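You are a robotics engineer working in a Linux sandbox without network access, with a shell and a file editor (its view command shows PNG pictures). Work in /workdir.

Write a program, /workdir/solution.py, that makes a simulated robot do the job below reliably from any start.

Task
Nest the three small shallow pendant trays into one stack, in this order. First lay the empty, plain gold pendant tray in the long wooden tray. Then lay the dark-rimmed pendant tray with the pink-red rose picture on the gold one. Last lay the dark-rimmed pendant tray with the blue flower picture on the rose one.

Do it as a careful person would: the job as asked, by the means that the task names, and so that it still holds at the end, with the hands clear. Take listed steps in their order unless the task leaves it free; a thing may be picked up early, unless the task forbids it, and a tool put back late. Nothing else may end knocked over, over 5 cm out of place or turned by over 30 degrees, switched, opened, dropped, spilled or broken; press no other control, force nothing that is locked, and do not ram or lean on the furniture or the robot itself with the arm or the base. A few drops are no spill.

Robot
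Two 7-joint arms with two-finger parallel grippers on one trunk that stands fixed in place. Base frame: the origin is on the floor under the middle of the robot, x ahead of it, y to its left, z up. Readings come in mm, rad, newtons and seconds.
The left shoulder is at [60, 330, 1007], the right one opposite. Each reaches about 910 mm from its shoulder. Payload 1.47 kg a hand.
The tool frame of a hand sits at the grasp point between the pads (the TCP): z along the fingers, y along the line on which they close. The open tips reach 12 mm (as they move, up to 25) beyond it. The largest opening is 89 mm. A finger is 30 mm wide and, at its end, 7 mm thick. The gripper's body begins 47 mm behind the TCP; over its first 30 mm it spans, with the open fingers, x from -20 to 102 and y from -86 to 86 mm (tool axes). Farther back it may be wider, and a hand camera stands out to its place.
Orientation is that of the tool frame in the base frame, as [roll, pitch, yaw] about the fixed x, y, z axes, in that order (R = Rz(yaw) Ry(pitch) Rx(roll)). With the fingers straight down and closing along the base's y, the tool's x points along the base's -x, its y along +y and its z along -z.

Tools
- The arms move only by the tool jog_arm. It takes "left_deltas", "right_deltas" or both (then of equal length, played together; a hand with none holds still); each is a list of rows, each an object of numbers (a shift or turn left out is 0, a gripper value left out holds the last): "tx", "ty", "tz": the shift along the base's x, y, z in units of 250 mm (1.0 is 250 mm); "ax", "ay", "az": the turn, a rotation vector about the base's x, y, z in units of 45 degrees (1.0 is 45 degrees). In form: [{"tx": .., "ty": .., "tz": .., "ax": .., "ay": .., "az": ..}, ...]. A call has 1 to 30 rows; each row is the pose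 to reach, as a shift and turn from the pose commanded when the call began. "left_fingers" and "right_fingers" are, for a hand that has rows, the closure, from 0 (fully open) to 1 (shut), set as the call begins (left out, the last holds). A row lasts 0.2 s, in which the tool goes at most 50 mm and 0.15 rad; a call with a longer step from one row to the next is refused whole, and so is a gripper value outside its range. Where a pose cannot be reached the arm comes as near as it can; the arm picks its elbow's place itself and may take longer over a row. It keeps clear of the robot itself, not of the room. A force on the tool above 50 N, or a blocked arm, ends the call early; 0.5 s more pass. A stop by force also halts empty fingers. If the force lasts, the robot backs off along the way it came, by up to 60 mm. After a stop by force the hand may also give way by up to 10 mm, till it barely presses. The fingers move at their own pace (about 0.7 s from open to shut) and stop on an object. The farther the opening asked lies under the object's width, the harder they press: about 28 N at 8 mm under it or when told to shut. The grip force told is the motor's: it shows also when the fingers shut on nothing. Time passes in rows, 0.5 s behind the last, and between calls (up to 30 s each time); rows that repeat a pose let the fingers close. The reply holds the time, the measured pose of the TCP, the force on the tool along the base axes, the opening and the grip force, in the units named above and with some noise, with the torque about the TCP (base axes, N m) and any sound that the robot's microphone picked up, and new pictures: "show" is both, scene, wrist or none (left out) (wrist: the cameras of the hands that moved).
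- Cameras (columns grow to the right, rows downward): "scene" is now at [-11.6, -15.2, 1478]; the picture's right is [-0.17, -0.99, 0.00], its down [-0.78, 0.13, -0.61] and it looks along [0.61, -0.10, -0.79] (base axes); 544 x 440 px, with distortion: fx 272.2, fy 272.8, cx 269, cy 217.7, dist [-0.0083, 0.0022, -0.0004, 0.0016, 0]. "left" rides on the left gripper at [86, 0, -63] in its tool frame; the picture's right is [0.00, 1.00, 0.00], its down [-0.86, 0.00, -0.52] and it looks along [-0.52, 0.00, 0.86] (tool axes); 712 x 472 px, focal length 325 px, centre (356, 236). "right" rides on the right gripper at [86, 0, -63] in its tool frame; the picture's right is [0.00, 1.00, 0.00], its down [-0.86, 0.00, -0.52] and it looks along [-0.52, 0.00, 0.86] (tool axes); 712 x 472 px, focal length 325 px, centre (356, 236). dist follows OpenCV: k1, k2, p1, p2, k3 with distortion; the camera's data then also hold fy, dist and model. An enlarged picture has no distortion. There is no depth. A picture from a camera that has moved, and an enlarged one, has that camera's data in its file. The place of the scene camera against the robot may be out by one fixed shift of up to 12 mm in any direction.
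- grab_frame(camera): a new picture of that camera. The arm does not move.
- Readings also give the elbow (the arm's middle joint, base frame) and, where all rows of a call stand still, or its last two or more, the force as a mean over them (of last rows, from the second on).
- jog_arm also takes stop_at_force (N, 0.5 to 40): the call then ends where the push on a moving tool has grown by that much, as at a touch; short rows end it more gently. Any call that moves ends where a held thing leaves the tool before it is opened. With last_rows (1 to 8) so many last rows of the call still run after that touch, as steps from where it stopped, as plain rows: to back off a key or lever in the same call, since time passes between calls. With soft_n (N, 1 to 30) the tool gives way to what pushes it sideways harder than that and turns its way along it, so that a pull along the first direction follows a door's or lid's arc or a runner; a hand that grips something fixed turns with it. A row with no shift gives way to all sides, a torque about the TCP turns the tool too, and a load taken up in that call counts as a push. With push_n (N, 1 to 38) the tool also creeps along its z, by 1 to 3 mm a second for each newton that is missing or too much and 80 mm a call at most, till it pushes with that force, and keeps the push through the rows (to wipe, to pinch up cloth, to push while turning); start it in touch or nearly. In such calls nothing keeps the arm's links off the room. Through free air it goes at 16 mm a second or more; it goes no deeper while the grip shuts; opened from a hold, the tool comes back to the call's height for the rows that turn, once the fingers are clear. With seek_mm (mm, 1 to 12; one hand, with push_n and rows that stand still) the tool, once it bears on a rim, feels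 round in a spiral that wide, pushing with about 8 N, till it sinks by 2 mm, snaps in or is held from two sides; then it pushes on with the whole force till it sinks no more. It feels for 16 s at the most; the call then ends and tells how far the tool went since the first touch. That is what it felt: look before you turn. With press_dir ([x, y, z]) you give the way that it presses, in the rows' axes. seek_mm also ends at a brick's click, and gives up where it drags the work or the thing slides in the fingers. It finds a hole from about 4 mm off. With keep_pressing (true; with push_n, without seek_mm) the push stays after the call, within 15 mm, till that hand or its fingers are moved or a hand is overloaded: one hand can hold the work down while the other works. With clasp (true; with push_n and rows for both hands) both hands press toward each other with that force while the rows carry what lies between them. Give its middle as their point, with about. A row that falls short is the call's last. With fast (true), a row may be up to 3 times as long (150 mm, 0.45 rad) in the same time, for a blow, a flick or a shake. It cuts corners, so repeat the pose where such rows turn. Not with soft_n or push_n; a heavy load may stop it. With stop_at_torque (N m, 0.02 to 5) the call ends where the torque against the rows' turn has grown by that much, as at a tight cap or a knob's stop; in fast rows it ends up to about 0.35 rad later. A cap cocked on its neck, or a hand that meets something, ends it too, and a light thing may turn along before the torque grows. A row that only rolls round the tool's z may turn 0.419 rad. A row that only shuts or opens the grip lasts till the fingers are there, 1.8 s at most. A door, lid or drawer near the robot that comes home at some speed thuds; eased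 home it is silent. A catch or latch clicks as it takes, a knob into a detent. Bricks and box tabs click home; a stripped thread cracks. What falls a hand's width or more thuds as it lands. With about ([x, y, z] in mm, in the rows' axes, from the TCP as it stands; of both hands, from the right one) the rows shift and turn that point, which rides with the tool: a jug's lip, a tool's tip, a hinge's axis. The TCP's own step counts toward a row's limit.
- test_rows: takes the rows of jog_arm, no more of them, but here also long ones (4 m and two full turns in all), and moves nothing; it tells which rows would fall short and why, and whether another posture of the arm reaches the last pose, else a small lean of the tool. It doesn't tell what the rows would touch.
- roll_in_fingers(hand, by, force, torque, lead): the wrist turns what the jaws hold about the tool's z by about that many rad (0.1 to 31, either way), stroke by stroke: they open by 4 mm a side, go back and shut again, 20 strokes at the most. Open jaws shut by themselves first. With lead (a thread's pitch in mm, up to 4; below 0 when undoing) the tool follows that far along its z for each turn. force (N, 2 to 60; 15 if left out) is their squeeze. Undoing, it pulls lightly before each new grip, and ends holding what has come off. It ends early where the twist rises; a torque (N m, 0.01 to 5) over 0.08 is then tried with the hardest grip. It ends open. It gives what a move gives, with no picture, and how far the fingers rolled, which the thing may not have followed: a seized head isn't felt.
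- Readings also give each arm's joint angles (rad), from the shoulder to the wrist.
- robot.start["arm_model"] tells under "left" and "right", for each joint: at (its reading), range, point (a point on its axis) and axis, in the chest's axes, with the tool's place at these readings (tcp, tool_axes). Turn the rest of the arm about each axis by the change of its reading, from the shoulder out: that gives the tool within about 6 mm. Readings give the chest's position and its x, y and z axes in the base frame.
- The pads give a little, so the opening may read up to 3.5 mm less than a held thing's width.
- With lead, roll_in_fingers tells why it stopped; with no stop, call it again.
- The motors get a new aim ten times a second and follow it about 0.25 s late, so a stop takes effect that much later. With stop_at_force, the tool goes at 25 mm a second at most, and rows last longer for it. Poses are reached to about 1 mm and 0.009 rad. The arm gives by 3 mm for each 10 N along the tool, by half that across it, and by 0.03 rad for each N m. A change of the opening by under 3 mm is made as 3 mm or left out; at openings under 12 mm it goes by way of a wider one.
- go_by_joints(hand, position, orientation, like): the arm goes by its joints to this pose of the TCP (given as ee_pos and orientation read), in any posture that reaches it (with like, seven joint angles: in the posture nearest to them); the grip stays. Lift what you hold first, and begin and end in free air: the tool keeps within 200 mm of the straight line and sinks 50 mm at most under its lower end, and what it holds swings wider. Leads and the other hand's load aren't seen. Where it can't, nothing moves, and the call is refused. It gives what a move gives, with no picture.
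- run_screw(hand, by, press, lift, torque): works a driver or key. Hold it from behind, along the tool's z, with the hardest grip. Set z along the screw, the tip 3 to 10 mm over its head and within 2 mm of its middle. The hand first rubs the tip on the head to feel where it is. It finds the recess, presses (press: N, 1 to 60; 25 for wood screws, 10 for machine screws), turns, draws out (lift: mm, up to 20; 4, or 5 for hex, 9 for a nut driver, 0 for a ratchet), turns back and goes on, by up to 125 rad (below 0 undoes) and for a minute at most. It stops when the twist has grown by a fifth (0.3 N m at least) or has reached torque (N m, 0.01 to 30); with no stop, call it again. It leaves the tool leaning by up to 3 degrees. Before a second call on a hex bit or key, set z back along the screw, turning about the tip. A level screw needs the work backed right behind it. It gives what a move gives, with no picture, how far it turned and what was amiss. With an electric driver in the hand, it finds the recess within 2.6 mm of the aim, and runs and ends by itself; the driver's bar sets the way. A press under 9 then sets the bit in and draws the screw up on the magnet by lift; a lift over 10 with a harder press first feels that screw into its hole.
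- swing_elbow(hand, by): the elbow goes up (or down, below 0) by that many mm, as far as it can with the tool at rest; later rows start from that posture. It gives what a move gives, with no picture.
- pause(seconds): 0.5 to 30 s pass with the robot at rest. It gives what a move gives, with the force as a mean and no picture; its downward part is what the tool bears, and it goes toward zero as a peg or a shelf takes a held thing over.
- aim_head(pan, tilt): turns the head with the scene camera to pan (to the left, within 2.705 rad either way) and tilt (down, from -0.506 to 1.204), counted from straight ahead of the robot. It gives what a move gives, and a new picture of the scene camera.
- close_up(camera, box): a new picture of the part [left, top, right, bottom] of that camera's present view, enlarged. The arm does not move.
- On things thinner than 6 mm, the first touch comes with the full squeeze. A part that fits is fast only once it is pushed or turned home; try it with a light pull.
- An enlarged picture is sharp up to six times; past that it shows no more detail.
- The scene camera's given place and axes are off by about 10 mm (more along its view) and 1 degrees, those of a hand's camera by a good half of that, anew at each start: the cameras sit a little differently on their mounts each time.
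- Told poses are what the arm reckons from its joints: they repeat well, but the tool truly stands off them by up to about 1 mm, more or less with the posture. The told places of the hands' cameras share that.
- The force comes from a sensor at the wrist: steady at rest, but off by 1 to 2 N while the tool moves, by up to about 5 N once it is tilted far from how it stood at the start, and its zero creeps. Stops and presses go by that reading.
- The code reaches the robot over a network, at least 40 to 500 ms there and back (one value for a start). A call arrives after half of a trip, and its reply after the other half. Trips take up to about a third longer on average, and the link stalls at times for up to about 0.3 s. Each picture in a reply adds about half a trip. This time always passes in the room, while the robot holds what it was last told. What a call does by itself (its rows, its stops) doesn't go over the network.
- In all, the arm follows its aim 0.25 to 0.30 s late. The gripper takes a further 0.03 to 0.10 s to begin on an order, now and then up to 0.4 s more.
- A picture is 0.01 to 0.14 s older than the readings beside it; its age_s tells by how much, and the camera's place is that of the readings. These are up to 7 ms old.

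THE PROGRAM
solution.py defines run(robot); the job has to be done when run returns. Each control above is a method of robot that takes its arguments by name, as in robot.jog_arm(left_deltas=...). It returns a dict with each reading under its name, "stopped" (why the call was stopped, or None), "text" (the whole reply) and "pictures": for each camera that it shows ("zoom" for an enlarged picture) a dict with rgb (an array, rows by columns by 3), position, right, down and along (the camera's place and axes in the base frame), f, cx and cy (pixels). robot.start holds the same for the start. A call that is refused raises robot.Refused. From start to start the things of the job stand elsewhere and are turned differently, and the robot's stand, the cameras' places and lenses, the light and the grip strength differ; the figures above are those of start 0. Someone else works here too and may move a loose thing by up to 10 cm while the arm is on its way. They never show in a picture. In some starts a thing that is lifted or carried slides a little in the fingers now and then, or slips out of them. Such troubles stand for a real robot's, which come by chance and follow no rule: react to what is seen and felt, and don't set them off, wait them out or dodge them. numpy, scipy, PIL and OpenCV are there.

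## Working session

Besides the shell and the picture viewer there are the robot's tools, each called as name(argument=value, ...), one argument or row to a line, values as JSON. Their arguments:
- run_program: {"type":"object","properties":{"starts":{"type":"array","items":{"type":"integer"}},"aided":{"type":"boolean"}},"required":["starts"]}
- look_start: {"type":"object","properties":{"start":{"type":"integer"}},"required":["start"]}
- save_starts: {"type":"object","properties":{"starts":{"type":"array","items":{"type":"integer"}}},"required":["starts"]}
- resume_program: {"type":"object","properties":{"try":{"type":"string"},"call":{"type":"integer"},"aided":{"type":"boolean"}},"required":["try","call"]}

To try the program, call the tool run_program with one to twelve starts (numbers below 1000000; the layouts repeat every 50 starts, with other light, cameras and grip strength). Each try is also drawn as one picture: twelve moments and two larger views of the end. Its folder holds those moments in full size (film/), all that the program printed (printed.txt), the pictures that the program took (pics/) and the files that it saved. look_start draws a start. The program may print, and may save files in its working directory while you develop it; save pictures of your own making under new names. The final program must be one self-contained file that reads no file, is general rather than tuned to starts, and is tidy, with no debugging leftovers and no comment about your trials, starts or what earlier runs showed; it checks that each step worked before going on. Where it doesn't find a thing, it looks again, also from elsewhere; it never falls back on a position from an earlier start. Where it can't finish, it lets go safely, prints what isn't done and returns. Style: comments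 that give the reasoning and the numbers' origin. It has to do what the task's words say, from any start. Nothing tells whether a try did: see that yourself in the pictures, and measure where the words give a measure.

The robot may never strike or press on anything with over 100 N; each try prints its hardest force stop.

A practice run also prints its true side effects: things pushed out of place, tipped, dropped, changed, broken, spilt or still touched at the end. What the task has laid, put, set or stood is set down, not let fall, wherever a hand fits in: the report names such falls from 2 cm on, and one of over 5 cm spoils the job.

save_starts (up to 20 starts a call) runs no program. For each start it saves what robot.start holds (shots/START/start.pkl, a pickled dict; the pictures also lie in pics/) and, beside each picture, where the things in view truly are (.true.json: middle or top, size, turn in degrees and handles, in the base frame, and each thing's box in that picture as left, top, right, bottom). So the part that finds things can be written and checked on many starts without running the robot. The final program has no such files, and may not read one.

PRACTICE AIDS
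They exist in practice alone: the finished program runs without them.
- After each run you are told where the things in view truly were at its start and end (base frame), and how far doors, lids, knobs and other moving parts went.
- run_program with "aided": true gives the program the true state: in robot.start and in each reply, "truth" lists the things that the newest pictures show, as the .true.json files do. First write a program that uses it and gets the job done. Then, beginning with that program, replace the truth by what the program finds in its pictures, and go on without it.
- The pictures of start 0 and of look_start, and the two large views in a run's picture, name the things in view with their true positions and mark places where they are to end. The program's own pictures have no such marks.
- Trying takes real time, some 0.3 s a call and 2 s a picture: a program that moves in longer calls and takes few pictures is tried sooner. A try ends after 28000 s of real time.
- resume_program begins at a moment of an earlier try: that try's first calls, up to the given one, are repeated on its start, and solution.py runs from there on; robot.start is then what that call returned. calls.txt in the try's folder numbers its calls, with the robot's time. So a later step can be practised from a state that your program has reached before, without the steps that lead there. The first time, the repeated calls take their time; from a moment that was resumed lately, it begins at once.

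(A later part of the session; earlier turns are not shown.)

View /workdir/runs/010_start0/film.png

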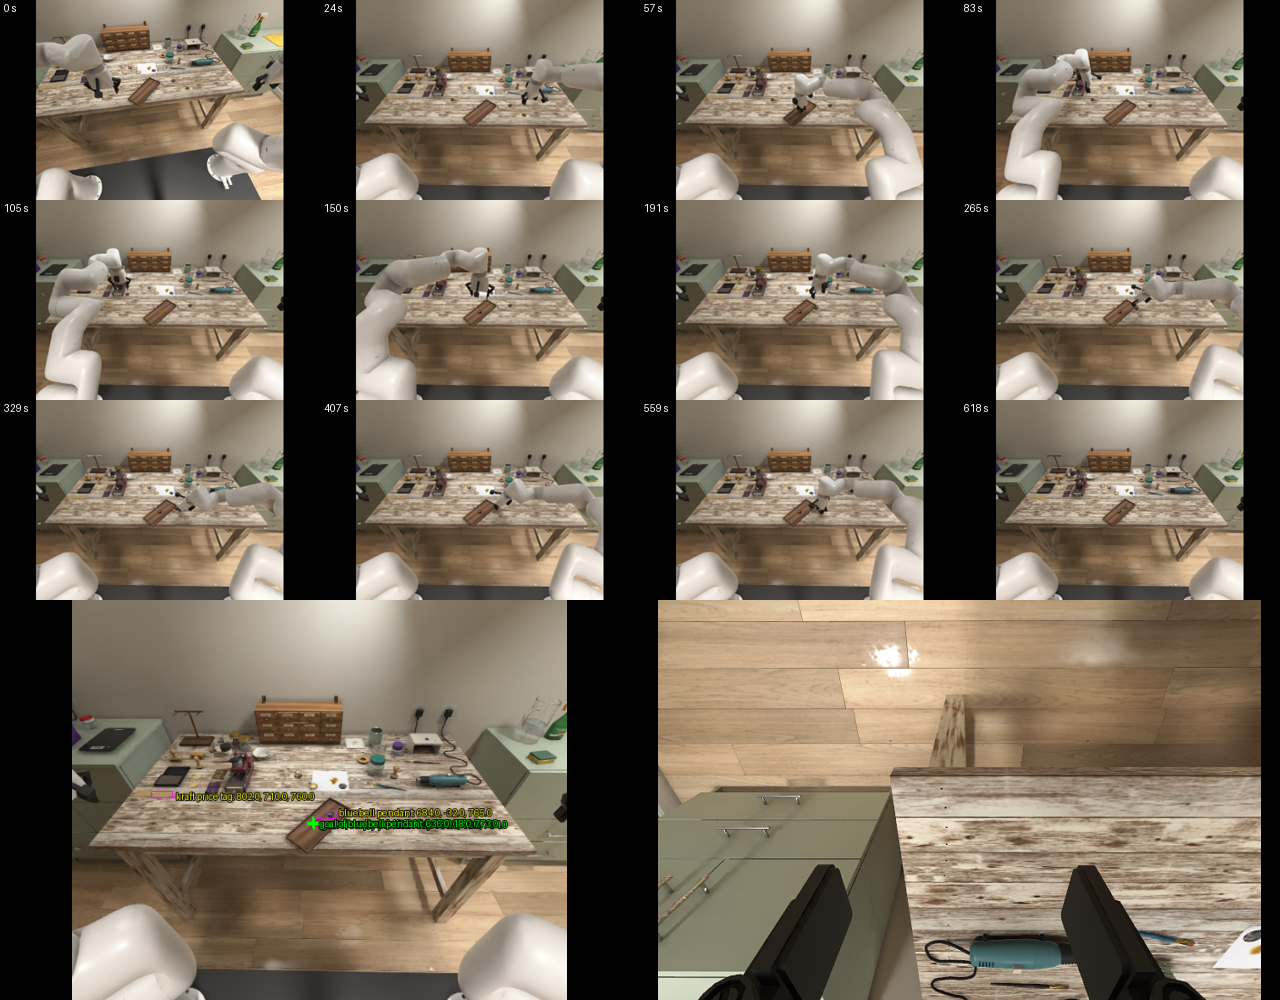

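```bash
cd /workdir && tail -n 110 runs/010_start0/debug.txt | sed 's/TRUE.*; blue/TRUE blue/; s/ q \[[^]]*\]//' | cut -c1-170 | grep -v 'measure (view' | grep -v '^      #' ; awk '/gold pendant is not in/{exit} {print}' runs/010_start0/debug.txt | tail -6 | cut -c1-200; grep -h 'left the tool' runs/010_start0/debug.txt | cut -c1-220
```

```text
>> locate (blue flower)
   locate  -> (right, Disc([ 670.2 -120.7  763.2] tilt 0.5 eye 308.0)) obst () TRUE blue [ 669.5 -120.8] z763 t0 e308
     plan_grip (right, Disc([ 670.2 -120.7  763.2] tilt 0.5 eye 308.0), 0) -> None 
>> slide (right, blue flower, Disc([ 670.2 -120.7  763.2] tilt 0.5 eye 308.0))
     touch_down ([ 676.9 -113.9  768.5], [-17.7 -17.7]) -> 0.0 
>> locate (blue flower)
   locate  -> (right, Disc([ 645.4 -144.4  763.5] tilt 0.2 eye 312.0)) obst ([633.5  15.5]) TRUE blue [ 644.5 -143.8] z763 t0 e308
     plan_grip (right, Disc([ 645.4 -144.4  763.5] tilt 0.2 eye 312.0), 0) -> ([ 645.4 -144.4], 280.0) 
>> pick_up (right, blue flower, Disc([ 645.4 -144.4  763.5] tilt 0.2 eye 312.0), [ 645.4 -144.4], 280.0, 0)
     touch_down ([ 644.6 -143.8  758.5]) -> 0.0 
>> lay (right, blue flower)
>> sight (right, blue flower, [632.6  11.7], 280.0)
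     overhang (Disc([633.3  13.8 771.3] tilt 0.5 eye 8.0), 1) -> 0.0 
     is_nested (Disc([633.3  13.8 771.3] tilt 0.5 eye 8.0), 1) -> True 
   sight  -> [633.4  13. ] 
>> put_down (right, blue flower, [633.4  13. ], 770.0, 280.0)
     touch_down ([633.4  13.  770. ]) -> -0.6 
>> locate (blue flower)
   locate  -> (right, Disc([635.4  13.  772.6] tilt 0.7 eye 324.0)) obst () TRUE blue [633.8  13.5] z773 t0 e322
>> is_laid (right, blue flower, Disc([635.4  13.  772.6] tilt 0.7 eye 324.0))
     overhang (Disc([634.5  13.2 773.7] tilt 0.5 eye 140.0), 2) -> 0.0 
     is_nested (Disc([634.5  13.2 773.7] tilt 0.5 eye 140.0), 2) -> True 
     overhang (Disc([635.4  13.  772.6] tilt 0.7 eye 324.0), 2) -> 3.6 
   is_laid  -> False 
     plan_grip (right, Disc([635.4  13.  772.6] tilt 0.7 eye 324.0), 2) -> ([635.4  13. ], 280.0) 
>> pick_up (right, blue flower, Disc([635.4  13.  772.6] tilt 0.7 eye 324.0), [635.4  13. ], 280.0, 2)
>> lay (right, blue flower)
>> sight (right, blue flower, [633.3  13.8], 280.0)
!! sight Mishap('the blue flower pendant is not in the fingers')
!! lay Mishap('the blue flower pendant is not in the fingers')
>> locate (blue flower)
   locate  -> (right, Disc([647.8 -13.  770.4] tilt 11.8 eye 84.0)) obst ([635.7  13.1]) TRUE blue [646.1 -12.3] z775 t12 e317
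>> measure_tray (right)
   measure_tray  -> None Tray([634.8  12.5] 140.0) TRUE blue [646.1 -12.3] z775 t12 e317
>> locate (blue flower)
   locate  -> (right, Disc([648.  -13.  770.5] tilt 11.8 eye 152.0)) obst ([635.9  13.1]) TRUE blue [646.1 -12.3] z775 t12 e317
     plan_grip (right, Disc([648.  -13.  770.5] tilt 11.8 eye 152.0), 0) -> ([651.7 -17.7], 280.0) 
>> pick_up (right, blue flower, Disc([648.  -13.  770.5] tilt 11.8 eye 152.0), [651.7 -17.7], 280.0, 0)
     touch_down ([650.9 -17.2 762.5]) -> -0.1 
     free_spot ((right), [648. -13.]) -> [685. -35.] 
>> put_down (right, blue flower, [685. -35.], 764.0)
     touch_down ([685. -35. 764.]) -> -0.4 
cpu 18.9
     touch_down ([ 610.6 -318.9  758.5]) -> -0.1 
      #38 r t32 1 [ 610.9 -318.5  759.7] F [-0.5, 0.7, 2.8] gap 31.7 q [-0.2, 0.5, 0.2, 1.9, -0.2, 0.7, 2.6] 
      #39 r t33 3 [ 610.3 -319.2  781.3] F [-0.3, -0.1, -0.4] gap 31.7 q [-0.2, 0.5, 0.2, 1.9, -0.2, 0.8, 2.5] 
>> lay (right, gold)
>> put_down (right, gold, [629.5  12.6], 764.0, 95.0)
      #40 r t35 14 [ 615.8 -223.6  781.9] F [0.0, -0.4, 0.1] gap 22.0 q [-0.1, 0.5, 0.3, 1.8, -0.2, 0.8, 2.3] stopped in row 5 (right hand): the held thing left the tool; the commanded pose 
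      #40 r t35 14 [ 615.8 -223.6  781.9] F [0.0, -0.4, 0.1] gap 22.0 q [-0.1, 0.5, 0.3, 1.8, -0.2, 0.8, 2.3] stopped in row 5 (right hand): the held thing left the tool; the commanded pose 
      #165 r t178 9 [670.8 -69.3 782.5] F [-0.2, -0.4, -0.1] gap 21.6 q [-0.1, 1.1, 0.9, 1.2, -0.8, 1.2, -1.5] stopped in row 7 (right hand): the held thing left the tool; the commanded pose 
      #549 r t583 2 [656.5 -13.5 782.8] F [0.0, -0.7, -0.1] gap 22.3 q [0.0, 1.1, 0.9, 1.1, -0.8, 1.3, -1.4] stopped in row 2 (right hand): the held thing left the tool; the commanded pose 
```

```bash
cd /workdir && cat mk.sh && wc -l dev/*.py && cat dev/sol.py
```

```text
#!/bin/sh
# mk.sh [extra hook file]: dev build
cat dev/sol.py dev/harness.py $1 > solution.py
   61 dev/harness.py
  915 dev/sol.py
  270 dev/vision.py
 1246 total
"""Nest three pendant trays in the long wooden tray: the gold one, the rose on it, the blue flower on top.

The job runs as rounds of "look, decide, do one thing". A round finds the pendant whose turn it is and
either accepts it as laid, slides it to where it can be gripped, sets it down for the other hand, or lays
it. Since every round begins with a look, a slip or a thing moved by someone else costs only a round.

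Lengths are in mm, angles in degrees, places in the base frame.
"""
import cv2
import numpy as np
from scipy.ndimage import gaussian_filter1d
from scipy.optimize import least_squares, minimize
from scipy.spatial.transform import Rotation

GOLD, ROSE, BLUE = ORDER = ("gold", "rose", "blue flower")

# Sizes of the things. A pendant is a 32 x 3 dish with a rim of about 1 and an eyelet of 8 on one side;
# the wooden tray is 270 x 110 x 14, with walls of 5 and a floor of 4.
TABLE, TRAY_FLOOR, WALL_TOP = 760.0, 764.0, 774.0
RADIUS, PICTURE_RADIUS, THICK = 16.0, 14.9, 3.0
EYELET_AT, EYELET_RADIUS = 20.0, 3.5
TRAY_HALF, WALL = np.array([135.0, 55.0]), 5.0

# The hand. All places of a hand are those of its "tip": the point between the fingertips.
TIP = 25.0                    # the fingertips stand this far beyond the TCP at a pendant's width
WRIST = 260.0                 # from the tip back to the wrist
REACH = 705.0                 # from shoulder to wrist: a little short of the straight arm
FULL_GAP = 89.0
OPEN_GAP = 45.0               # 6.5 of play on either side of a pendant, and still fits the tray
GRIP_GAP = 22.0               # 10 under the pendant's width gives the full squeeze
HOLD_GAP = 28.0               # held, the gap reads over this (the pads give up to 3.5); empty, GRIP_GAP
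OPEN_TIPS = 1.5               # at OPEN_GAP the fingertips stand this much short of the tip
FINGER_HALF, FINGER_THICK = 15.0, 10.0    # 7 thick at the end, about 10 at the height of the tray's wall
TWISTS = np.arange(20.0, 341.0, 5.0)      # the last joint's range leaves out 20 either side of twist 0
UPRIGHT = np.zeros(2)
FINGERS_DOWN = Rotation.from_matrix(np.diag([-1.0, 1.0, -1.0]))

# Heights of the tip.
CARRY = WALL_TOP + 9          # just over the wall, so that a pendant that slips falls only 2 cm
HOVER = 800.0                 # a close look; what lies below is still seen past the fingers
LOOK = 890.0                  # shows 10 cm all round, as far as a thing may have been moved
SURVEY = 960.0                # shows the whole wooden tray
PARK = np.array([450.0, 660.0, 995.0])    # beside the scene camera's view of the table, over all on it

SIGHT_OFFSET = 36.0           # a pendant this far toward the hand camera isn't hidden by the held one
NESTED = 3.0                  # pendants count as nested within a tenth of their width
FLAT = 4.0                    # a pendant with an edge up on another leans by 5.4 at least
ROUNDS = 40                   # a plain job takes 6 rounds; the rest is for slips and slides
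ANGLES = np.arange(0.0, 360.0, 4.0)


class Mishap(Exception):
    """A step did not work; the next round looks at how things stand."""


class Unfinished(Exception):
    """The job cannot be finished."""


# ---------------------------------------------------------------- geometry

def heading(degrees):
    angle = np.radians(degrees)
    return np.stack([np.cos(angle), np.sin(angle)], -1)


def direction(xy):
    return np.degrees(np.arctan2(xy[..., 1], xy[..., 0]))


def length(vectors):
    return np.linalg.norm(vectors, axis=-1)


def skew(a, b):
    """The angle between two lines, 0 to 90."""
    return np.abs((a - b + 90) % 180 - 90)


def point(xy, z):
    xy = np.asarray(xy, float)[..., :2]
    return np.concatenate([xy, np.broadcast_to(z, xy.shape[:-1])[..., None]], -1)


def grid(low, high, step):
    return np.stack(np.meshgrid(*(np.arange(a, b + step / 2, step) for a, b in zip(low, high)), indexing="ij"), -1)


class Tray:
    """The outline of the wooden tray."""

    def __init__(self, middle, yaw):
        self.middle, self.yaw = np.array(middle, float), yaw
        self.axes = heading(np.array([yaw, yaw + 90]))

    def outside(self, xy):
        """The distance from the outline, below zero within it."""
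        beyond = np.abs((xy - self.middle) @ self.axes.T) - TRAY_HALF
        return length(np.maximum(beyond, 0)) + np.minimum(beyond.max(-1), 0)

    def off_wall(self, xy):
        return np.abs(self.outside(xy) + WALL / 2) - WALL / 2

    def floor(self, xy):
        return TRAY_FLOOR if self.outside(xy) < -WALL / 2 else TABLE


class Disc:
    """The top face of a pendant. Its slope is the way its normal leans, in rad."""

    def __init__(self, centre, slope=(0.0, 0.0)):
        self.centre, self.slope = np.array(centre, float), np.array(slope, float)
        self.xy, self.top = self.centre[:2], self.centre[2]
        self.tilt = np.degrees(length(self.slope))
        self.axes = Rotation.from_rotvec([-self.slope[1], self.slope[0], 0]).as_matrix().T
        self.eyelet = self.view = None

    def at(self, offsets):
        return self.centre + offsets @ self.axes[:2]

    def rays(self, radii):
        return self.at(heading(ANGLES)[:, None] * np.asarray(radii)[:, None])


# ---------------------------------------------------------------- pictures

class View:
    """A picture with the place and axes of its camera."""

    def __init__(self, picture):
        self.rgb = np.asarray(picture["rgb"], np.float32)
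        self.place = np.array(picture["position"], float)
        self.axes = np.array([picture[name] for name in ("right", "down", "along")], float)
        self.focal = np.array([picture["f"], picture.get("fy", picture["f"])])
        self.middle = np.array([picture["cx"], picture["cy"]])
        self.size = np.array(self.rgb.shape[1::-1])

    def pixels(self, points):
        local = (points - self.place) @ self.axes.T
        return self.middle + self.focal * local[..., :2] / np.maximum(local[..., 2:], 1e-3)

    def colours(self, points):
        """The colours at a table of points, and which of them are in the picture."""
        at = self.pixels(points) - 0.5
        inside = np.clip(at, 0, self.size - 1)
        return cv2.remap(self.rgb, inside.astype(np.float32), None, cv2.INTER_LINEAR), (at == inside).all(-1)

    def box(self, points):
        """The part of the picture to enlarge for these points; a sixth at least, as less is no sharper."""
        at = self.pixels(points).reshape(-1, 2)
        span = np.clip(at.max(0) - at.min(0), self.size / 6, self.size)
        corner = np.clip((at.max(0) + at.min(0) - span) / 2, 0, self.size - span)
        return [int(v) for v in (*corner, *(corner + span))]


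class Plan:
    """Pictures redrawn as seen from straight above, for things at height z."""

    def __init__(self, views, low, high, z, step):
        self.xy, self.step = grid(low, high, step), step
        self.rgb = np.zeros(self.xy.shape[:2] + (3,), np.float32)
        self.seen = np.zeros(self.xy.shape[:2], bool)
        for view in views:
            rgb, seen = view.colours(point(self.xy, z))
            self.rgb[seen & ~self.seen] = rgb[seen & ~self.seen]
            self.seen |= seen

    def band_mean(self, values, distance, inner, outer, reach):
        """Round every cell: the mean of values where distance(offset) is in a band, and the share seen."""
        reach = self.step * np.ceil(reach / self.step)
        distances = distance(grid((-reach, -reach), (reach, reach), self.step))
        kernel = ((distances >= inner) & (distances <= outer)).astype(np.float32)
        total, share = (cv2.filter2D((layer * self.seen).astype(np.float32), -1, kernel / kernel.sum(),
                                     borderType=cv2.BORDER_CONSTANT) for layer in (values, 1))
        return total / np.maximum(share, 0.05), share

    def ring_mean(self, values, inner, outer):
        return self.band_mean(values, length, inner, outer, outer)


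def tints(rgb):
    """Yellowness, redness and lightness as logarithms, so that the first two don't change with the light."""
    r, g, b = np.moveaxis(np.log(rgb + 8), -1, 0)    # the 8 keeps the grain of black parts colourless
    return g - b, r - g, (r + g + b) / 3


def goldness(rgb):
    """About 0.6 on gold, 0.45 where it glares, and near 0 on wood, which is as red as it is yellow."""
    yellow, red, _ = tints(rgb)
    return yellow - np.abs(red)


def likeness(rgb, kind):
    """0 to 1: how far a colour is that of this pendant's face."""
    yellow, red, _ = tints(rgb)
    if kind == GOLD:
        return np.clip((goldness(rgb) - 0.1) / 0.35, 0, 1)
    if kind == ROSE:    # red less yellow is 0.8 on the rose and 0 on wood; purple has far less yellow
        return np.clip((red - yellow - 0.25) / 0.3, 0, 1) * (yellow > -0.35)
    return np.clip((-yellow - 0.05) / 0.2, 0, 1) * (red < 0.1)    # the flower's yellowness is -0.4


def brownness(rgb):
    """About 0.4 on the wooden tray and 0.1 on the whitewashed table, whose brown streaks are lighter."""
    yellow, red, light = tints(rgb)
    return np.clip(np.minimum(yellow + 0.05, red), 0, 0.35) * (1 + np.clip(np.median(light) - light, 0, 0.5))


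def find_blobs(plan, kind):
    """Pendant-sized patches of the right colour as (score, place), best first. A pendant scores near 1."""
    like = likeness(plan.rgb, kind)
    inside, share = plan.ring_mean(like, 0, 14 if kind == GOLD else 11)
    around = plan.ring_mean(like, 17, 26)[0]
    if kind == GOLD:
        score = inside - around
    else:    # a flower fills about half of its picture, and has a dark border
        light = tints(plan.rgb)[2]
        dark = plan.ring_mean(light, 18, 24)[0] - plan.ring_mean(light, 11, 14)[0]
        score = 2 * np.maximum(inside - 3 * around, 0) * np.clip(0.4 + dark, 0, 1)
    score[share < 0.8] = 0
    blobs = []
    while score.max() > 0.15 and len(blobs) < 4:
        cell = np.unravel_index(score.argmax(), score.shape)
        blobs.append((score[cell], plan.xy[cell]))
        score[length(plan.xy - plan.xy[cell]) < 25] = 0
    return blobs


def rim_edges(view, disc, kind, reach, blur):
    """The best edge on each ray, within reach of the disc's: the gold one's outline, or a picture's border."""
    step, margin = 0.05, 20
    radii = (RADIUS if kind == GOLD else PICTURE_RADIUS) + np.arange(-reach / step - margin, reach / step + margin) * step
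    points = disc.rays(radii)
    rgb, seen = view.colours(points)
    rgb = gaussian_filter1d(rgb, blur / step, axis=1)
    if kind == GOLD:
        signal = -3 * np.clip(goldness(rgb), 0.05, 0.5)
    else:    # from the black border to the rim, both the light and the share of gold in it jump
        signal = np.log(np.maximum(rgb[..., :2].min(-1) - rgb[..., 2], 0) + 8) + tints(rgb)[2]
    shift = int(2 * blur / step)
    rise = gaussian_filter1d(np.roll(signal, -shift, 1) - np.roll(signal, shift, 1), blur / step, axis=1) * seen
    rays, best = np.arange(len(ANGLES)), margin + rise[:, margin:-margin].argmax(1)
    return points[rays, best], radii[best], rise[rays, best] > 0.3    # grain stays well under 0.3


def on_one_oval(radii, strong):
    """The largest set of edges that one oval (two harmonics through five spread rays) passes within 0.6."""
    count = len(ANGLES)
    waves = np.c_[np.ones(count), heading(ANGLES), heading(2 * ANGLES)]
    random = np.random.default_rng(0)
    picks = (np.arange(5) * count // 5 + random.integers(0, count, (200, 1)) + random.integers(-5, 6, (200, 5))) % count
    ovals = np.linalg.solve(waves[picks], radii[picks][..., None])[..., 0] @ waves.T
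    agree = (np.abs(ovals - radii) < 0.6) & strong
    return agree[agree.sum(1).argmax()]


def rim_misfit(view, disc, kind, edges):
    sight, rays = view.place - disc.centre, edges - view.place
    offsets = sight - rays * ((sight @ disc.axes[2]) / (rays @ disc.axes[2]))[:, None]
    radii = length(offsets)
    if kind != GOLD:
        return radii - PICTURE_RADIUS
    # The side wall that faces the camera may or may not look gold, so the edge may lie anywhere across it.
    side = np.maximum(THICK * (offsets @ sight) / radii / (sight @ disc.axes[2]), 0)
    return radii - np.clip(radii, RADIUS, RADIUS + side)


def fit_pendant(view, kind, guess):
    """The pendant near guess as a Disc, or None. The rim's known size gives its distance from the camera."""
    disc = Disc(guess)
    pixel = length(disc.centre - view.place) / view.focal[0]
    blur = np.clip(0.6 * pixel, 0.15, 0.45)
    for reach in (8, 5, 2.5, 2.5 if kind == GOLD else 0.8):
        edges, radii, use = rim_edges(view, disc, kind, reach, blur)
        rough = reach > 3
        if rough:
            use = on_one_oval(radii, use)
        if use.mean() < 0.3:
            return None
        # An oval fits two tilts; the slope as an extra misfit picks the flatter.
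        fit = least_squares(lambda p: np.r_[rim_misfit(view, Disc(p[:3], p[3:]), kind, edges[use]), p[3:]],
                            np.r_[disc.centre, disc.slope], loss="cauchy", f_scale=0.6 if rough else 0.15,
                            x_scale=[1, 1, 5, 0.1, 0.1], max_nfev=40)
        disc = Disc(fit.x[:3], fit.x[3:])
    round_share = np.mean(use & (np.abs(rim_misfit(view, disc, kind, edges)) < 0.15 + pixel / 2))
    face = likeness(view.colours(disc.rays(np.sqrt(np.arange(4, 140, 8.0))))[0], kind).mean()
    # Fingers may hide a third of the rim. Gold fills its whole face, a flower about half of it.
    if round_share < 0.55 or face < (0.8 if kind == GOLD else 0.12):
        return None
    # The eyelet is the place where a small ring is gold and its hole or its surroundings are not.
    centres, arcs = heading(ANGLES)[:, None] * EYELET_AT, heading(ANGLES[:, None] + np.arange(-100, 101, 10))
    ring, hole, beyond = (likeness(view.colours(disc.at(centres + radius * arcs))[0], GOLD).mean(1)
                          for radius in (EYELET_RADIUS, EYELET_RADIUS - 2, EYELET_RADIUS + 2))
    disc.eyelet, disc.view = ANGLES[np.argmax(ring - np.minimum(hole, beyond))], view
    return disc


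def overhang(disc, layers):
    """How far a pendant under this one lies off its middle; 0 if no rim shows beside the stack."""
    lower = disc.centre - [0, 0, THICK]
    sight = (disc.view.place - lower)[:2] / (disc.view.place - lower)[2]
    shifts = grid((-24, -24), (24, 24), 0.5).reshape(-1, 1, 2)
    rim, beyond = (shifts + radius * heading(ANGLES[::2]) for radius in (RADIUS - 0.5, RADIUS + 1.5))
    heights = np.linspace(THICK, -THICK * layers, 5)
    shows = np.min([length(rim + height * sight) for height in heights], 0) > RADIUS + 0.5
    on_rim, off_rim = (likeness(disc.view.colours(lower + point(at, 0))[0], GOLD) for at in (rim, beyond))
    # An arc has to be a third of the circle at least, so that eyelets alone stay under a half.
    score = ((on_rim - off_rim) * shows).sum(1) / np.maximum(shows.sum(1), shows.shape[1] / 3)
< truncated lines 317-630 >
...         view = arm.look_from(xy, height, None if height == LOOK else 60)
                disc = arm.camera.search(view, kind, xy, 170)
                if disc is None and height == SURVEY:
                    break
                if disc is None:
                    height = SURVEY
                    continue
                settled = height == LOOK and length(disc.xy - xy) < 40 and self.arm_for(disc.xy) is arm
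                xy = self.last_seen[kind] = disc.xy
                height = LOOK
                if settled and (arm.camera.calibrated or self.calibrate(arm, kind, disc)):
                    plan = Plan([view], xy - 200, xy + 200, TRAY_FLOOR, 2.0)
                    self.obstacles = [at for other in ORDER if other != kind for score, at in find_blobs(plan, other)
                                      if score > 0.4 and length(at - xy) > RADIUS]
                    return arm, arm.camera.measure(view, kind, disc.centre) or disc
        raise Unfinished(f"the {kind} pendant is not to be found")

    def calibrate(self, arm, kind, disc):
        """A hand camera sits up to 15 mm off its told place; one pendant seen from three poses tells how."""
        sightings = [(arm.rotation, disc)]
        for height, twist in ((LOOK, 105), (HOVER, 65), (LOOK, 25)):
            seen = arm.camera.search(arm.look_from(disc.xy, height, twist), kind, disc.xy, 30)
            if seen:
                sightings.append((arm.rotation, seen))
        if len(sightings) >= 3 and arm.camera.calibrate(sightings, self.tray.floor(disc.xy) + THICK):
            arm.camera.calibrated = True
        return False

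    # ---- choosing hands and places

    def goal(self):
        """Where the pendant whose turn it is has to go."""
        if self.level:
            return self.last_seen[ORDER[self.level - 1]]
        # On the tray's middle line, with room for the hand at either end; for both arms if it can be.
        spots = self.tray.middle + np.arange(-70, 71, 5)[:, None] * self.tray.axes[0]
        distances = np.array([arm.distance(spots) for arm in self.arms])
        cost = (100 * np.maximum(distances.min(0) - REACH + 10, 0) + 200 * (distances.max(0) > REACH - 5)
                + np.maximum(distances.min(0) - REACH + 40, 0) + np.maximum(distances.max(0) - REACH + 40, 0) / 2
                + length(spots - self.tray.middle) / 20 + 10 * np.maximum(-self.off_edge(spots), 0))
        return spots[cost.argmin()]

    def arm_for(self, xy):
        """One that reaches both the place and the goal, else the nearer."""
        goal = self.goal()
        return min(self.arms, key=lambda arm: (max(arm.distance(xy), arm.distance(goal)) > REACH,
                                               arm.distance(xy) + 60 * arm.parked * (arm.distance(xy) < REACH)))

    def take_arm(self, xy):
        """The arm for this place, with the other out of its way."""
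        arm = self.arm_for(xy)
        for other in self.arms:
            if other is not arm:
                other.park()
        return arm

    def off_edge(self, xy):
        """The distance behind the table's front edge, less what the scene camera may be out by."""
        return xy[..., 0] - self.edge[0] - self.edge[1] * xy[..., 1] - 30

    def room(self, xy):
        """The distance to the nearest wall or other pendant."""
        return np.min([self.tray.off_wall(xy)] + [length(xy - at) - RADIUS for at in self.obstacles], 0)

    def crowding(self, xy):
        """By how much a place lacks room for the open fingers at any twist (36 mm) and some to spare."""
        return np.maximum(45 - np.minimum(self.room(xy), self.off_edge(xy) + RADIUS), 0)

    def free_spot(self, arms, near):
        spots = grid((400, -600), (800, 600), 5).reshape(-1, 2)
        spots = spots[np.max([arm.distance(spots) for arm in arms], 0) < REACH - 10]
        for at in self.last_seen.values():
            if at is not None and length(at - near) > RADIUS:
                spots = spots[length(spots - at) > 70]
        return spots[np.argmin(20 * self.crowding(spots) + length(spots - near))]

    def plan_grip(self, arm, disc, raised):
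        """The (tip, twist) of the best grip, or None if the fingers fit nowhere."""
        sweep = grid((-FINGER_HALF, RADIUS), (FINGER_HALF, OPEN_GAP / 2 + FINGER_THICK), 3).reshape(-1, 2)
        sweep = np.r_[sweep, -sweep]
        grips = []
        for twist in TWISTS:
            side = arm.camera_side(disc.xy, twist)
            axes = heading(np.array([side, side + 90]))
            # The eyelet has to stay out of the jaws; a leaning pendant is taken across its slope.
            awry = skew(side, disc.eyelet if disc.tilt < 15 else direction(disc.slope))
            for shift in (0, -3, 3, -6, 6):
                tip = disc.xy + shift * axes[0]
                room = 10 if raised else self.room(tip + sweep @ axes).min()
                if awry <= 40 and room >= 2 and arm.distance(tip) <= REACH + 5:
                    grips.append((max(awry, 15) + 6 * max(8 - room, 0) + 2 * abs(shift) + outwardness(twist), twist, tip))
        return min(grips, key=lambda grip: grip[0])[:0:-1] if grips else None

    # ---- handling

    def pick_up(self, arm, kind, disc, tip, twist, raised):
        arm.move(arm.within_reach(tip, LOOK), twist)
        seen = arm.camera.search(arm.look_from(tip, HOVER, twist), kind, disc.xy, 15, disc.top)
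        if seen is None or length(seen.xy - disc.xy) > 4:
            raise Mishap(f"the {kind} pendant has moved")
        tip = tip + seen.xy - disc.xy
        floor = self.tray.floor(tip)
        if raised:    # the pads end 1.7 over the fingertips, so at this height they miss the pendant below
            arm.move(point(tip, floor + raised * THICK - 0.5), step=3.0, stop_at_force=3.0)
        else:         # and they get a hold on 3 mm only with the fingertips on the ground
            early = arm.touch_down(point(tip, floor - OPEN_TIPS))
            if early is None or abs(early) > 2:
                raise Mishap("the fingers did not come down beside the pendant")
        arm.set_gap(GRIP_GAP)
        self.holding = arm, tip
        self.set_down -= set(ORDER[self.level:])
        self.carry(arm, kind, tip, step=8.0)

    def carry(self, arm, kind, xy, twist=None, step=25.0):
        stopped = arm.go(point(xy, CARRY), twist, step=step)
        self.last_seen[kind] = arm.tip[:2]
        if arm.reading("finger_gap") < HOLD_GAP:
            self.holding = None
            raise Mishap(f"the {kind} pendant is not in the fingers")
        if stopped or length(arm.tip[:2] - xy) > 6:
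            raise Mishap(stopped or "the hand fell short")

    def put_down(self, arm, kind, xy, ground, twist=None):
        """Lower the held pendant until it touches, and let go."""
        self.carry(arm, kind, xy, twist)
        early = arm.touch_down(point(xy, ground))
        if arm.reading("finger_gap") < HOLD_GAP:
            self.holding = None
            raise Mishap(f"the {kind} pendant is not in the fingers")
        if early is None or early > 7:    # a wall stands 10 over the tray's floor
            raise Mishap(f"there is no ground for the {kind} pendant")
        self.let_go(arm)

    def let_go(self, arm):
        arm.set_gap(OPEN_GAP)
        self.holding = None
        arm.rise(HOVER)

    def put_back(self):
        """After a mishap: set a pendant that is still held down where it came from."""
        if self.holding:
            arm, xy = self.holding
            arm.rise(CARRY)
            arm.go(point(xy, CARRY), step=25.0)
            self.last_seen[ORDER[self.level]] = arm.tip[:2]
            arm.touch_down(point(arm.tip, self.tray.floor(xy)))
            self.let_go(arm)

    def slide(self, arm, kind, disc):
        """Draw a pendant to where it can be gripped, with an edge of the shut, leaning fingers in its dish."""
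        goals = disc.xy + grid((-200, -200), (200, 200), 8).reshape(-1, 2)
        goals = goals[length(goals - disc.xy) > 20]
        paths = disc.xy + (goals - disc.xy)[:, None] * np.linspace(0.1, 1, 25)[:, None]
        goals = goals[self.room(paths).min(1) >= min(self.room(disc.xy), RADIUS + 5) - 0.5]
        if not len(goals):
            raise Unfinished(f"the {kind} pendant is hemmed in")
        cost = 3 * np.maximum(arm.distance(goals) - REACH + 30, 0) + 6 * self.crowding(goals) + length(goals - disc.xy) / 2
        goal = goals[cost.argmin()]
        way = direction(goal - disc.xy)
        # The hand leans the way it goes if it can, with its camera on the raised side; leaning toward the
        # shoulder is also what lets it reach a far pendant.
        for angle, turn in sorted(((angle, turn) for angle in range(25, 46, 5) for turn in range(-80, 81, 10)),
                                  key=lambda choice: 3 * choice[0] + abs(choice[1])):
            toward, (cos, sin) = heading(way + turn), heading(angle)
            ends = np.array([disc.xy + 4 * heading(way), goal + 11 * heading(way)]) - FINGER_HALF * cos * toward
            twists = (way + turn + 180 - arm.camera_side(ends, 0)) % 360
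            if arm.distance(ends + WRIST * sin * toward).max() < REACH - 20 and np.abs(twists - 180).max() <= 160:
                break
        else:
            raise Unfinished(f"the {kind} pendant is out of reach")
        lean, start = angle * toward, point(ends[0], disc.top + FINGER_HALF * sin - 1)
        arm.move(arm.within_reach(disc.xy, LOOK), twists[0], gap=FULL_GAP)
        arm.move(start + [0, 0, 45], twists[0], lean)
        seen = arm.camera.search(arm.camera.grab(), kind, disc.xy, 15, disc.top)
        if seen is None or length(seen.xy - disc.xy) > 8:
            raise Mishap(f"the {kind} pendant has moved")
        start[:2] += seen.xy - disc.xy
        arm.move(start + [0, 0, 25], lean=lean, gap=0.0)
        early = arm.touch_down(start, lean)
        if early is None or early > 6:
            raise Mishap("the finger did not come down in the pendant")
        self.set_down -= set(ORDER[self.level:])
        self.last_seen[kind] = goal
        arm.go(point(ends[1], arm.tip[2]), twists[1], lean, step=6.0, push_n=2.0)
        arm.rise(arm.tip[2] + 40)

    def lay(self, arm, kind):
        """Carry the held pendant to its goal and set it down there."""
        goal, ground = self.goal(), TRAY_FLOOR + self.level * THICK
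        # Along the tray if it can be: that leaves most room for the fingers, and all eyelets out of their way.
        sides = arm.camera_side(goal, TWISTS)
        overreach = np.maximum(arm.distance(goal - SIGHT_OFFSET * heading(sides)) - REACH - 5, 0)
        twist = TWISTS[np.argmin(np.maximum(skew(sides, self.tray.yaw), 10) + outwardness(TWISTS)
                                 + np.abs(TWISTS - arm.twist) / 6 + 20 * overreach)]
        if self.level:
            goal = self.sight(arm, kind, goal, twist)
        self.put_down(arm, kind, goal, ground, twist)
        self.set_down.add(kind)

    def sight(self, arm, kind, goal, twist):
        """Where the tip has to go to nest the held pendant. Seen in one picture, the two share all errors."""
        below = ORDER[self.level - 1]
        for _ in range(3):
            stand = goal - SIGHT_OFFSET * heading(arm.camera_side(goal, twist))
            self.carry(arm, kind, stand, twist)
            view = arm.camera.grab()
            target = arm.camera.search(view, below, goal, 110, TRAY_FLOOR + self.level * THICK)
            if target is None or arm.distance(target.xy) > REACH + 5:
                break
            moved, goal = length(target.xy - goal) > 8, target.xy
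            self.last_seen[below] = goal
            if moved:
                continue
            if not self.is_nested(target, self.level - 1):
                break
            held = arm.camera.measure(view, kind, arm.tip + [0, 0, THICK])
            return goal - (held.xy - arm.tip[:2] if held else 0)
        spot = self.free_spot([arm], self.holding[1])
        self.put_down(arm, kind, spot, self.tray.floor(spot))
        self.level -= 1
        raise Mishap(f"the {below} pendant does not lie as it was laid")

    # ---- the rounds

    def is_nested(self, disc, level):
        """Flat, at the height of its level within half a pendant or so, and with none sticking out under it."""
        return (disc.tilt < FLAT and abs(disc.top - TRAY_FLOOR - (level + 1) * THICK) < 2
                and (level == 0 or overhang(disc, level) <= NESTED))

    def is_laid(self, arm, kind, disc):
        close = arm.camera.search(arm.look_from(disc.xy, HOVER), kind, disc.xy, 15, disc.top)
        if close is None:
            raise Mishap(f"the {kind} pendant has moved")
        self.last_seen[kind] = close.xy
        if not self.is_nested(close, self.level) or (self.level and overhang(disc, self.level) > NESTED):
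            return False
        self.measure_tray(arm)
        return self.tray.outside(close.xy) < -WALL - OPEN_GAP / 2 - FINGER_THICK

    def round(self):
        kind = ORDER[self.level]
        arm, disc = self.locate(kind)
        if kind in self.set_down and self.is_laid(arm, kind, disc):
            self.level += 1
            return
        if not self.tray_known:
            self.measure_tray(arm)
            return
        # Flat on top of the stack, it is taken without those below.
        on_stack = self.level and disc.tilt < FLAT and length(disc.xy - self.goal()) < RADIUS
        raised = self.level if on_stack else 0
        grip = self.plan_grip(arm, disc, raised)
        if grip is None:
            self.slide(arm, kind, disc)
            return
        self.pick_up(arm, kind, disc, *grip, raised)
        if disc.tilt < FLAT and arm.distance(self.goal()) <= REACH:
            self.lay(arm, kind)
        else:    # for the other hand, or to be gripped anew once it lies flat
            spot = self.free_spot([arm] if disc.tilt >= FLAT else self.arms, disc.xy)
            self.put_down(arm, kind, spot, self.tray.floor(spot))

    def do(self):
        for arm in self.arms:
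            arm.home()
        self.survey_tray()
        for _ in range(ROUNDS):
            try:
                self.round()
            except (Mishap, self.robot.Refused) as mishap:
                print(f"Looking again: {mishap}")
                self.put_back()
                self.tray_known = False
            if self.level == len(ORDER):
                return
        raise Unfinished("too many steps went wrong")


def outwardness(twist):
    """A cost for turning the hand's bulky camera side outward, where the tall things stand."""
    return 25 * np.maximum(-heading(twist)[..., 0], 0)


def run(robot):
    job = Job(robot)
    try:
        job.do()
        print("The three pendant trays are nested in the wooden tray.")
    except Unfinished as reason:
        print(f"Not finished, as {reason}. Still to be laid: {', '.join(ORDER[job.level:])}.")
    finally:
        job.put_back()
        for arm in job.arms:
            arm.park()
```

```bash
cd /workdir && cat dev/harness.py && ls runs dev
```

```text
# ======================= development harness (not part of the final file)
import pickle, functools, traceback, time
_F = open('debug.txt', 'w'); _LOG = []
def dbg(*a): print(*a, file=_F, flush=True)
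def _s(x):
    if isinstance(x, Arm): return x.side
    if isinstance(x, Disc): return 'Disc(%s tilt %.1f eye %s)' % (x.centre.round(1), x.tilt, x.eyelet)
    if isinstance(x, Tray): return 'Tray(%s %.1f)' % (x.middle.round(1), x.yaw)
    if isinstance(x, View): return 'view'
    if isinstance(x, Rotation): return 'R'
    if isinstance(x, np.ndarray): return str(x.round(1)) if x.size < 9 else 'arr'
    if isinstance(x, (tuple, list)): return '(' + ', '.join(_s(v) for v in x) + ')'
    if isinstance(x, (float, np.floating)): return '%.1f' % x
    return str(x)
class _Proxy:
    def __init__(s, r): s._r = r; s.start = r.start; s.Refused = r.Refused; s.n = 0; s.truth = {}
    def __getattr__(s, name):
        def call(**k):
            try: r = getattr(s._r, name)(**k)
            except s._r.Refused as e: dbg('   REFUSED', name, str(e)[:300]); raise
            s.n += 1
            for t in r.get('truth') or []: s.truth[t['name']] = t
            if r.get('pictures'): _LOG.append((s.n, name, k.get('camera'), {n: {a: (cv2.imencode('.png', b)[1] if a == 'rgb' else b) for a, b in p.items()} for n, p in r['pictures'].items()}, r.get('truth')))
            if name in ('jog_arm', 'go_by_joints'):
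                side = k.get('hand') or ('left' if 'left_deltas' in k else 'right')
                R = Rotation.from_euler('xyz', r[side + '_orientation']); tip = r[side + '_ee_pos'] + R.apply([0, 0, TIP])
                dbg('      #%d' % s.n, side[0], 't%.0f' % r['time_s'], len(k.get(side + '_deltas', [])), tip.round(1), 'F', r[side + '_force'], 'gap', r[side + '_finger_gap'], 'q', np.round(r[side + '_joint angles'], 1).tolist(), (r['stopped'] or '')[:80], *[l[:110] for l in r['text'].split('\n') if 'reach' in l or 'sound' in l or 'heard' in l])
            return r
        return call
def _trace(cls, name, extra=None, enter=False):
    f = getattr(cls, name) if cls else globals()[name]
    @functools.wraps(f)
    def g(*a, **k):
        args = _s(a[1:] if cls else a)
        if enter: dbg('>>', name, args)
        try: r = f(*a, **k)
        except Exception as e: dbg('!!', name, repr(e)); raise
        if not enter or r is not None or extra: dbg('  ' if enter else '    ', name, '' if enter else args, '->', _s(r), extra(a[0]) if extra else '')
        return r
    setattr(cls, name, g) if cls else globals().__setitem__(name, g)
def _truth(job):
    out = []
    for n, t in job.robot.truth.items():
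        if 'pendant' in n and 'centre' in t and 'yaw' in t: out.append('%s %s z%d t%d e%d' % (n[:4], (np.array(t['centre'][:2]) - 4 * heading(t['yaw'] + 90)).round(1), t['foot_top_z'][1], t['tilt'], (t['yaw'] + 90) % 360))
        if n == 'work tray': out.append('tray %s %s' % (t['top'], t['yaw']))
    return ' TRUE ' + '; '.join(out) if out else ''
_trace(Job, 'survey', lambda j: _s([j.tray, j.edge, *j.last_seen.values()]) + _truth(j), True)
_trace(Job, 'measure_tray', lambda j: _s(j.tray) + _truth(j), True)
_trace(Job, 'locate', lambda j: 'obst ' + _s(j.obstacles) + _truth(j), True)
for _n in ('pick_up', 'slide', 'lay', 'sight', 'put_down', 'is_laid', 'calibrate'): _trace(Job, _n, None, True)
for _n in ('plan_grip', 'is_nested', 'free_spot'): _trace(Job, _n)
_trace(Camera, 'measure', lambda c: '#%d' % c.robot.n); _trace(Camera, 'calibrate', lambda c: '%s %s' % (c.mount[:3].round(1), np.degrees(c.mount[3:]).round(2)))
_trace(Arm, 'touch_down'); _trace(None, 'overhang')
_run = run
def run(robot):
    t0 = time.process_time()
    try: _run(_Proxy(robot))
    except Exception: dbg(traceback.format_exc()); raise
    finally: dbg('cpu', round(time.process_time() - t0, 1)); pickle.dump(_LOG, open('log.pkl', 'wb'))
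dev:
harness.py
sol.py
vision.py

runs:
002_start0
003_start13
004_start13
005_start13
006_start1
006_start13
006_start15
006_start5
007_start1
007_start15
008_start10
008_start14
008_start2
008_start3
008_start4
008_start8
009_start8
010_start0
010_start8
```

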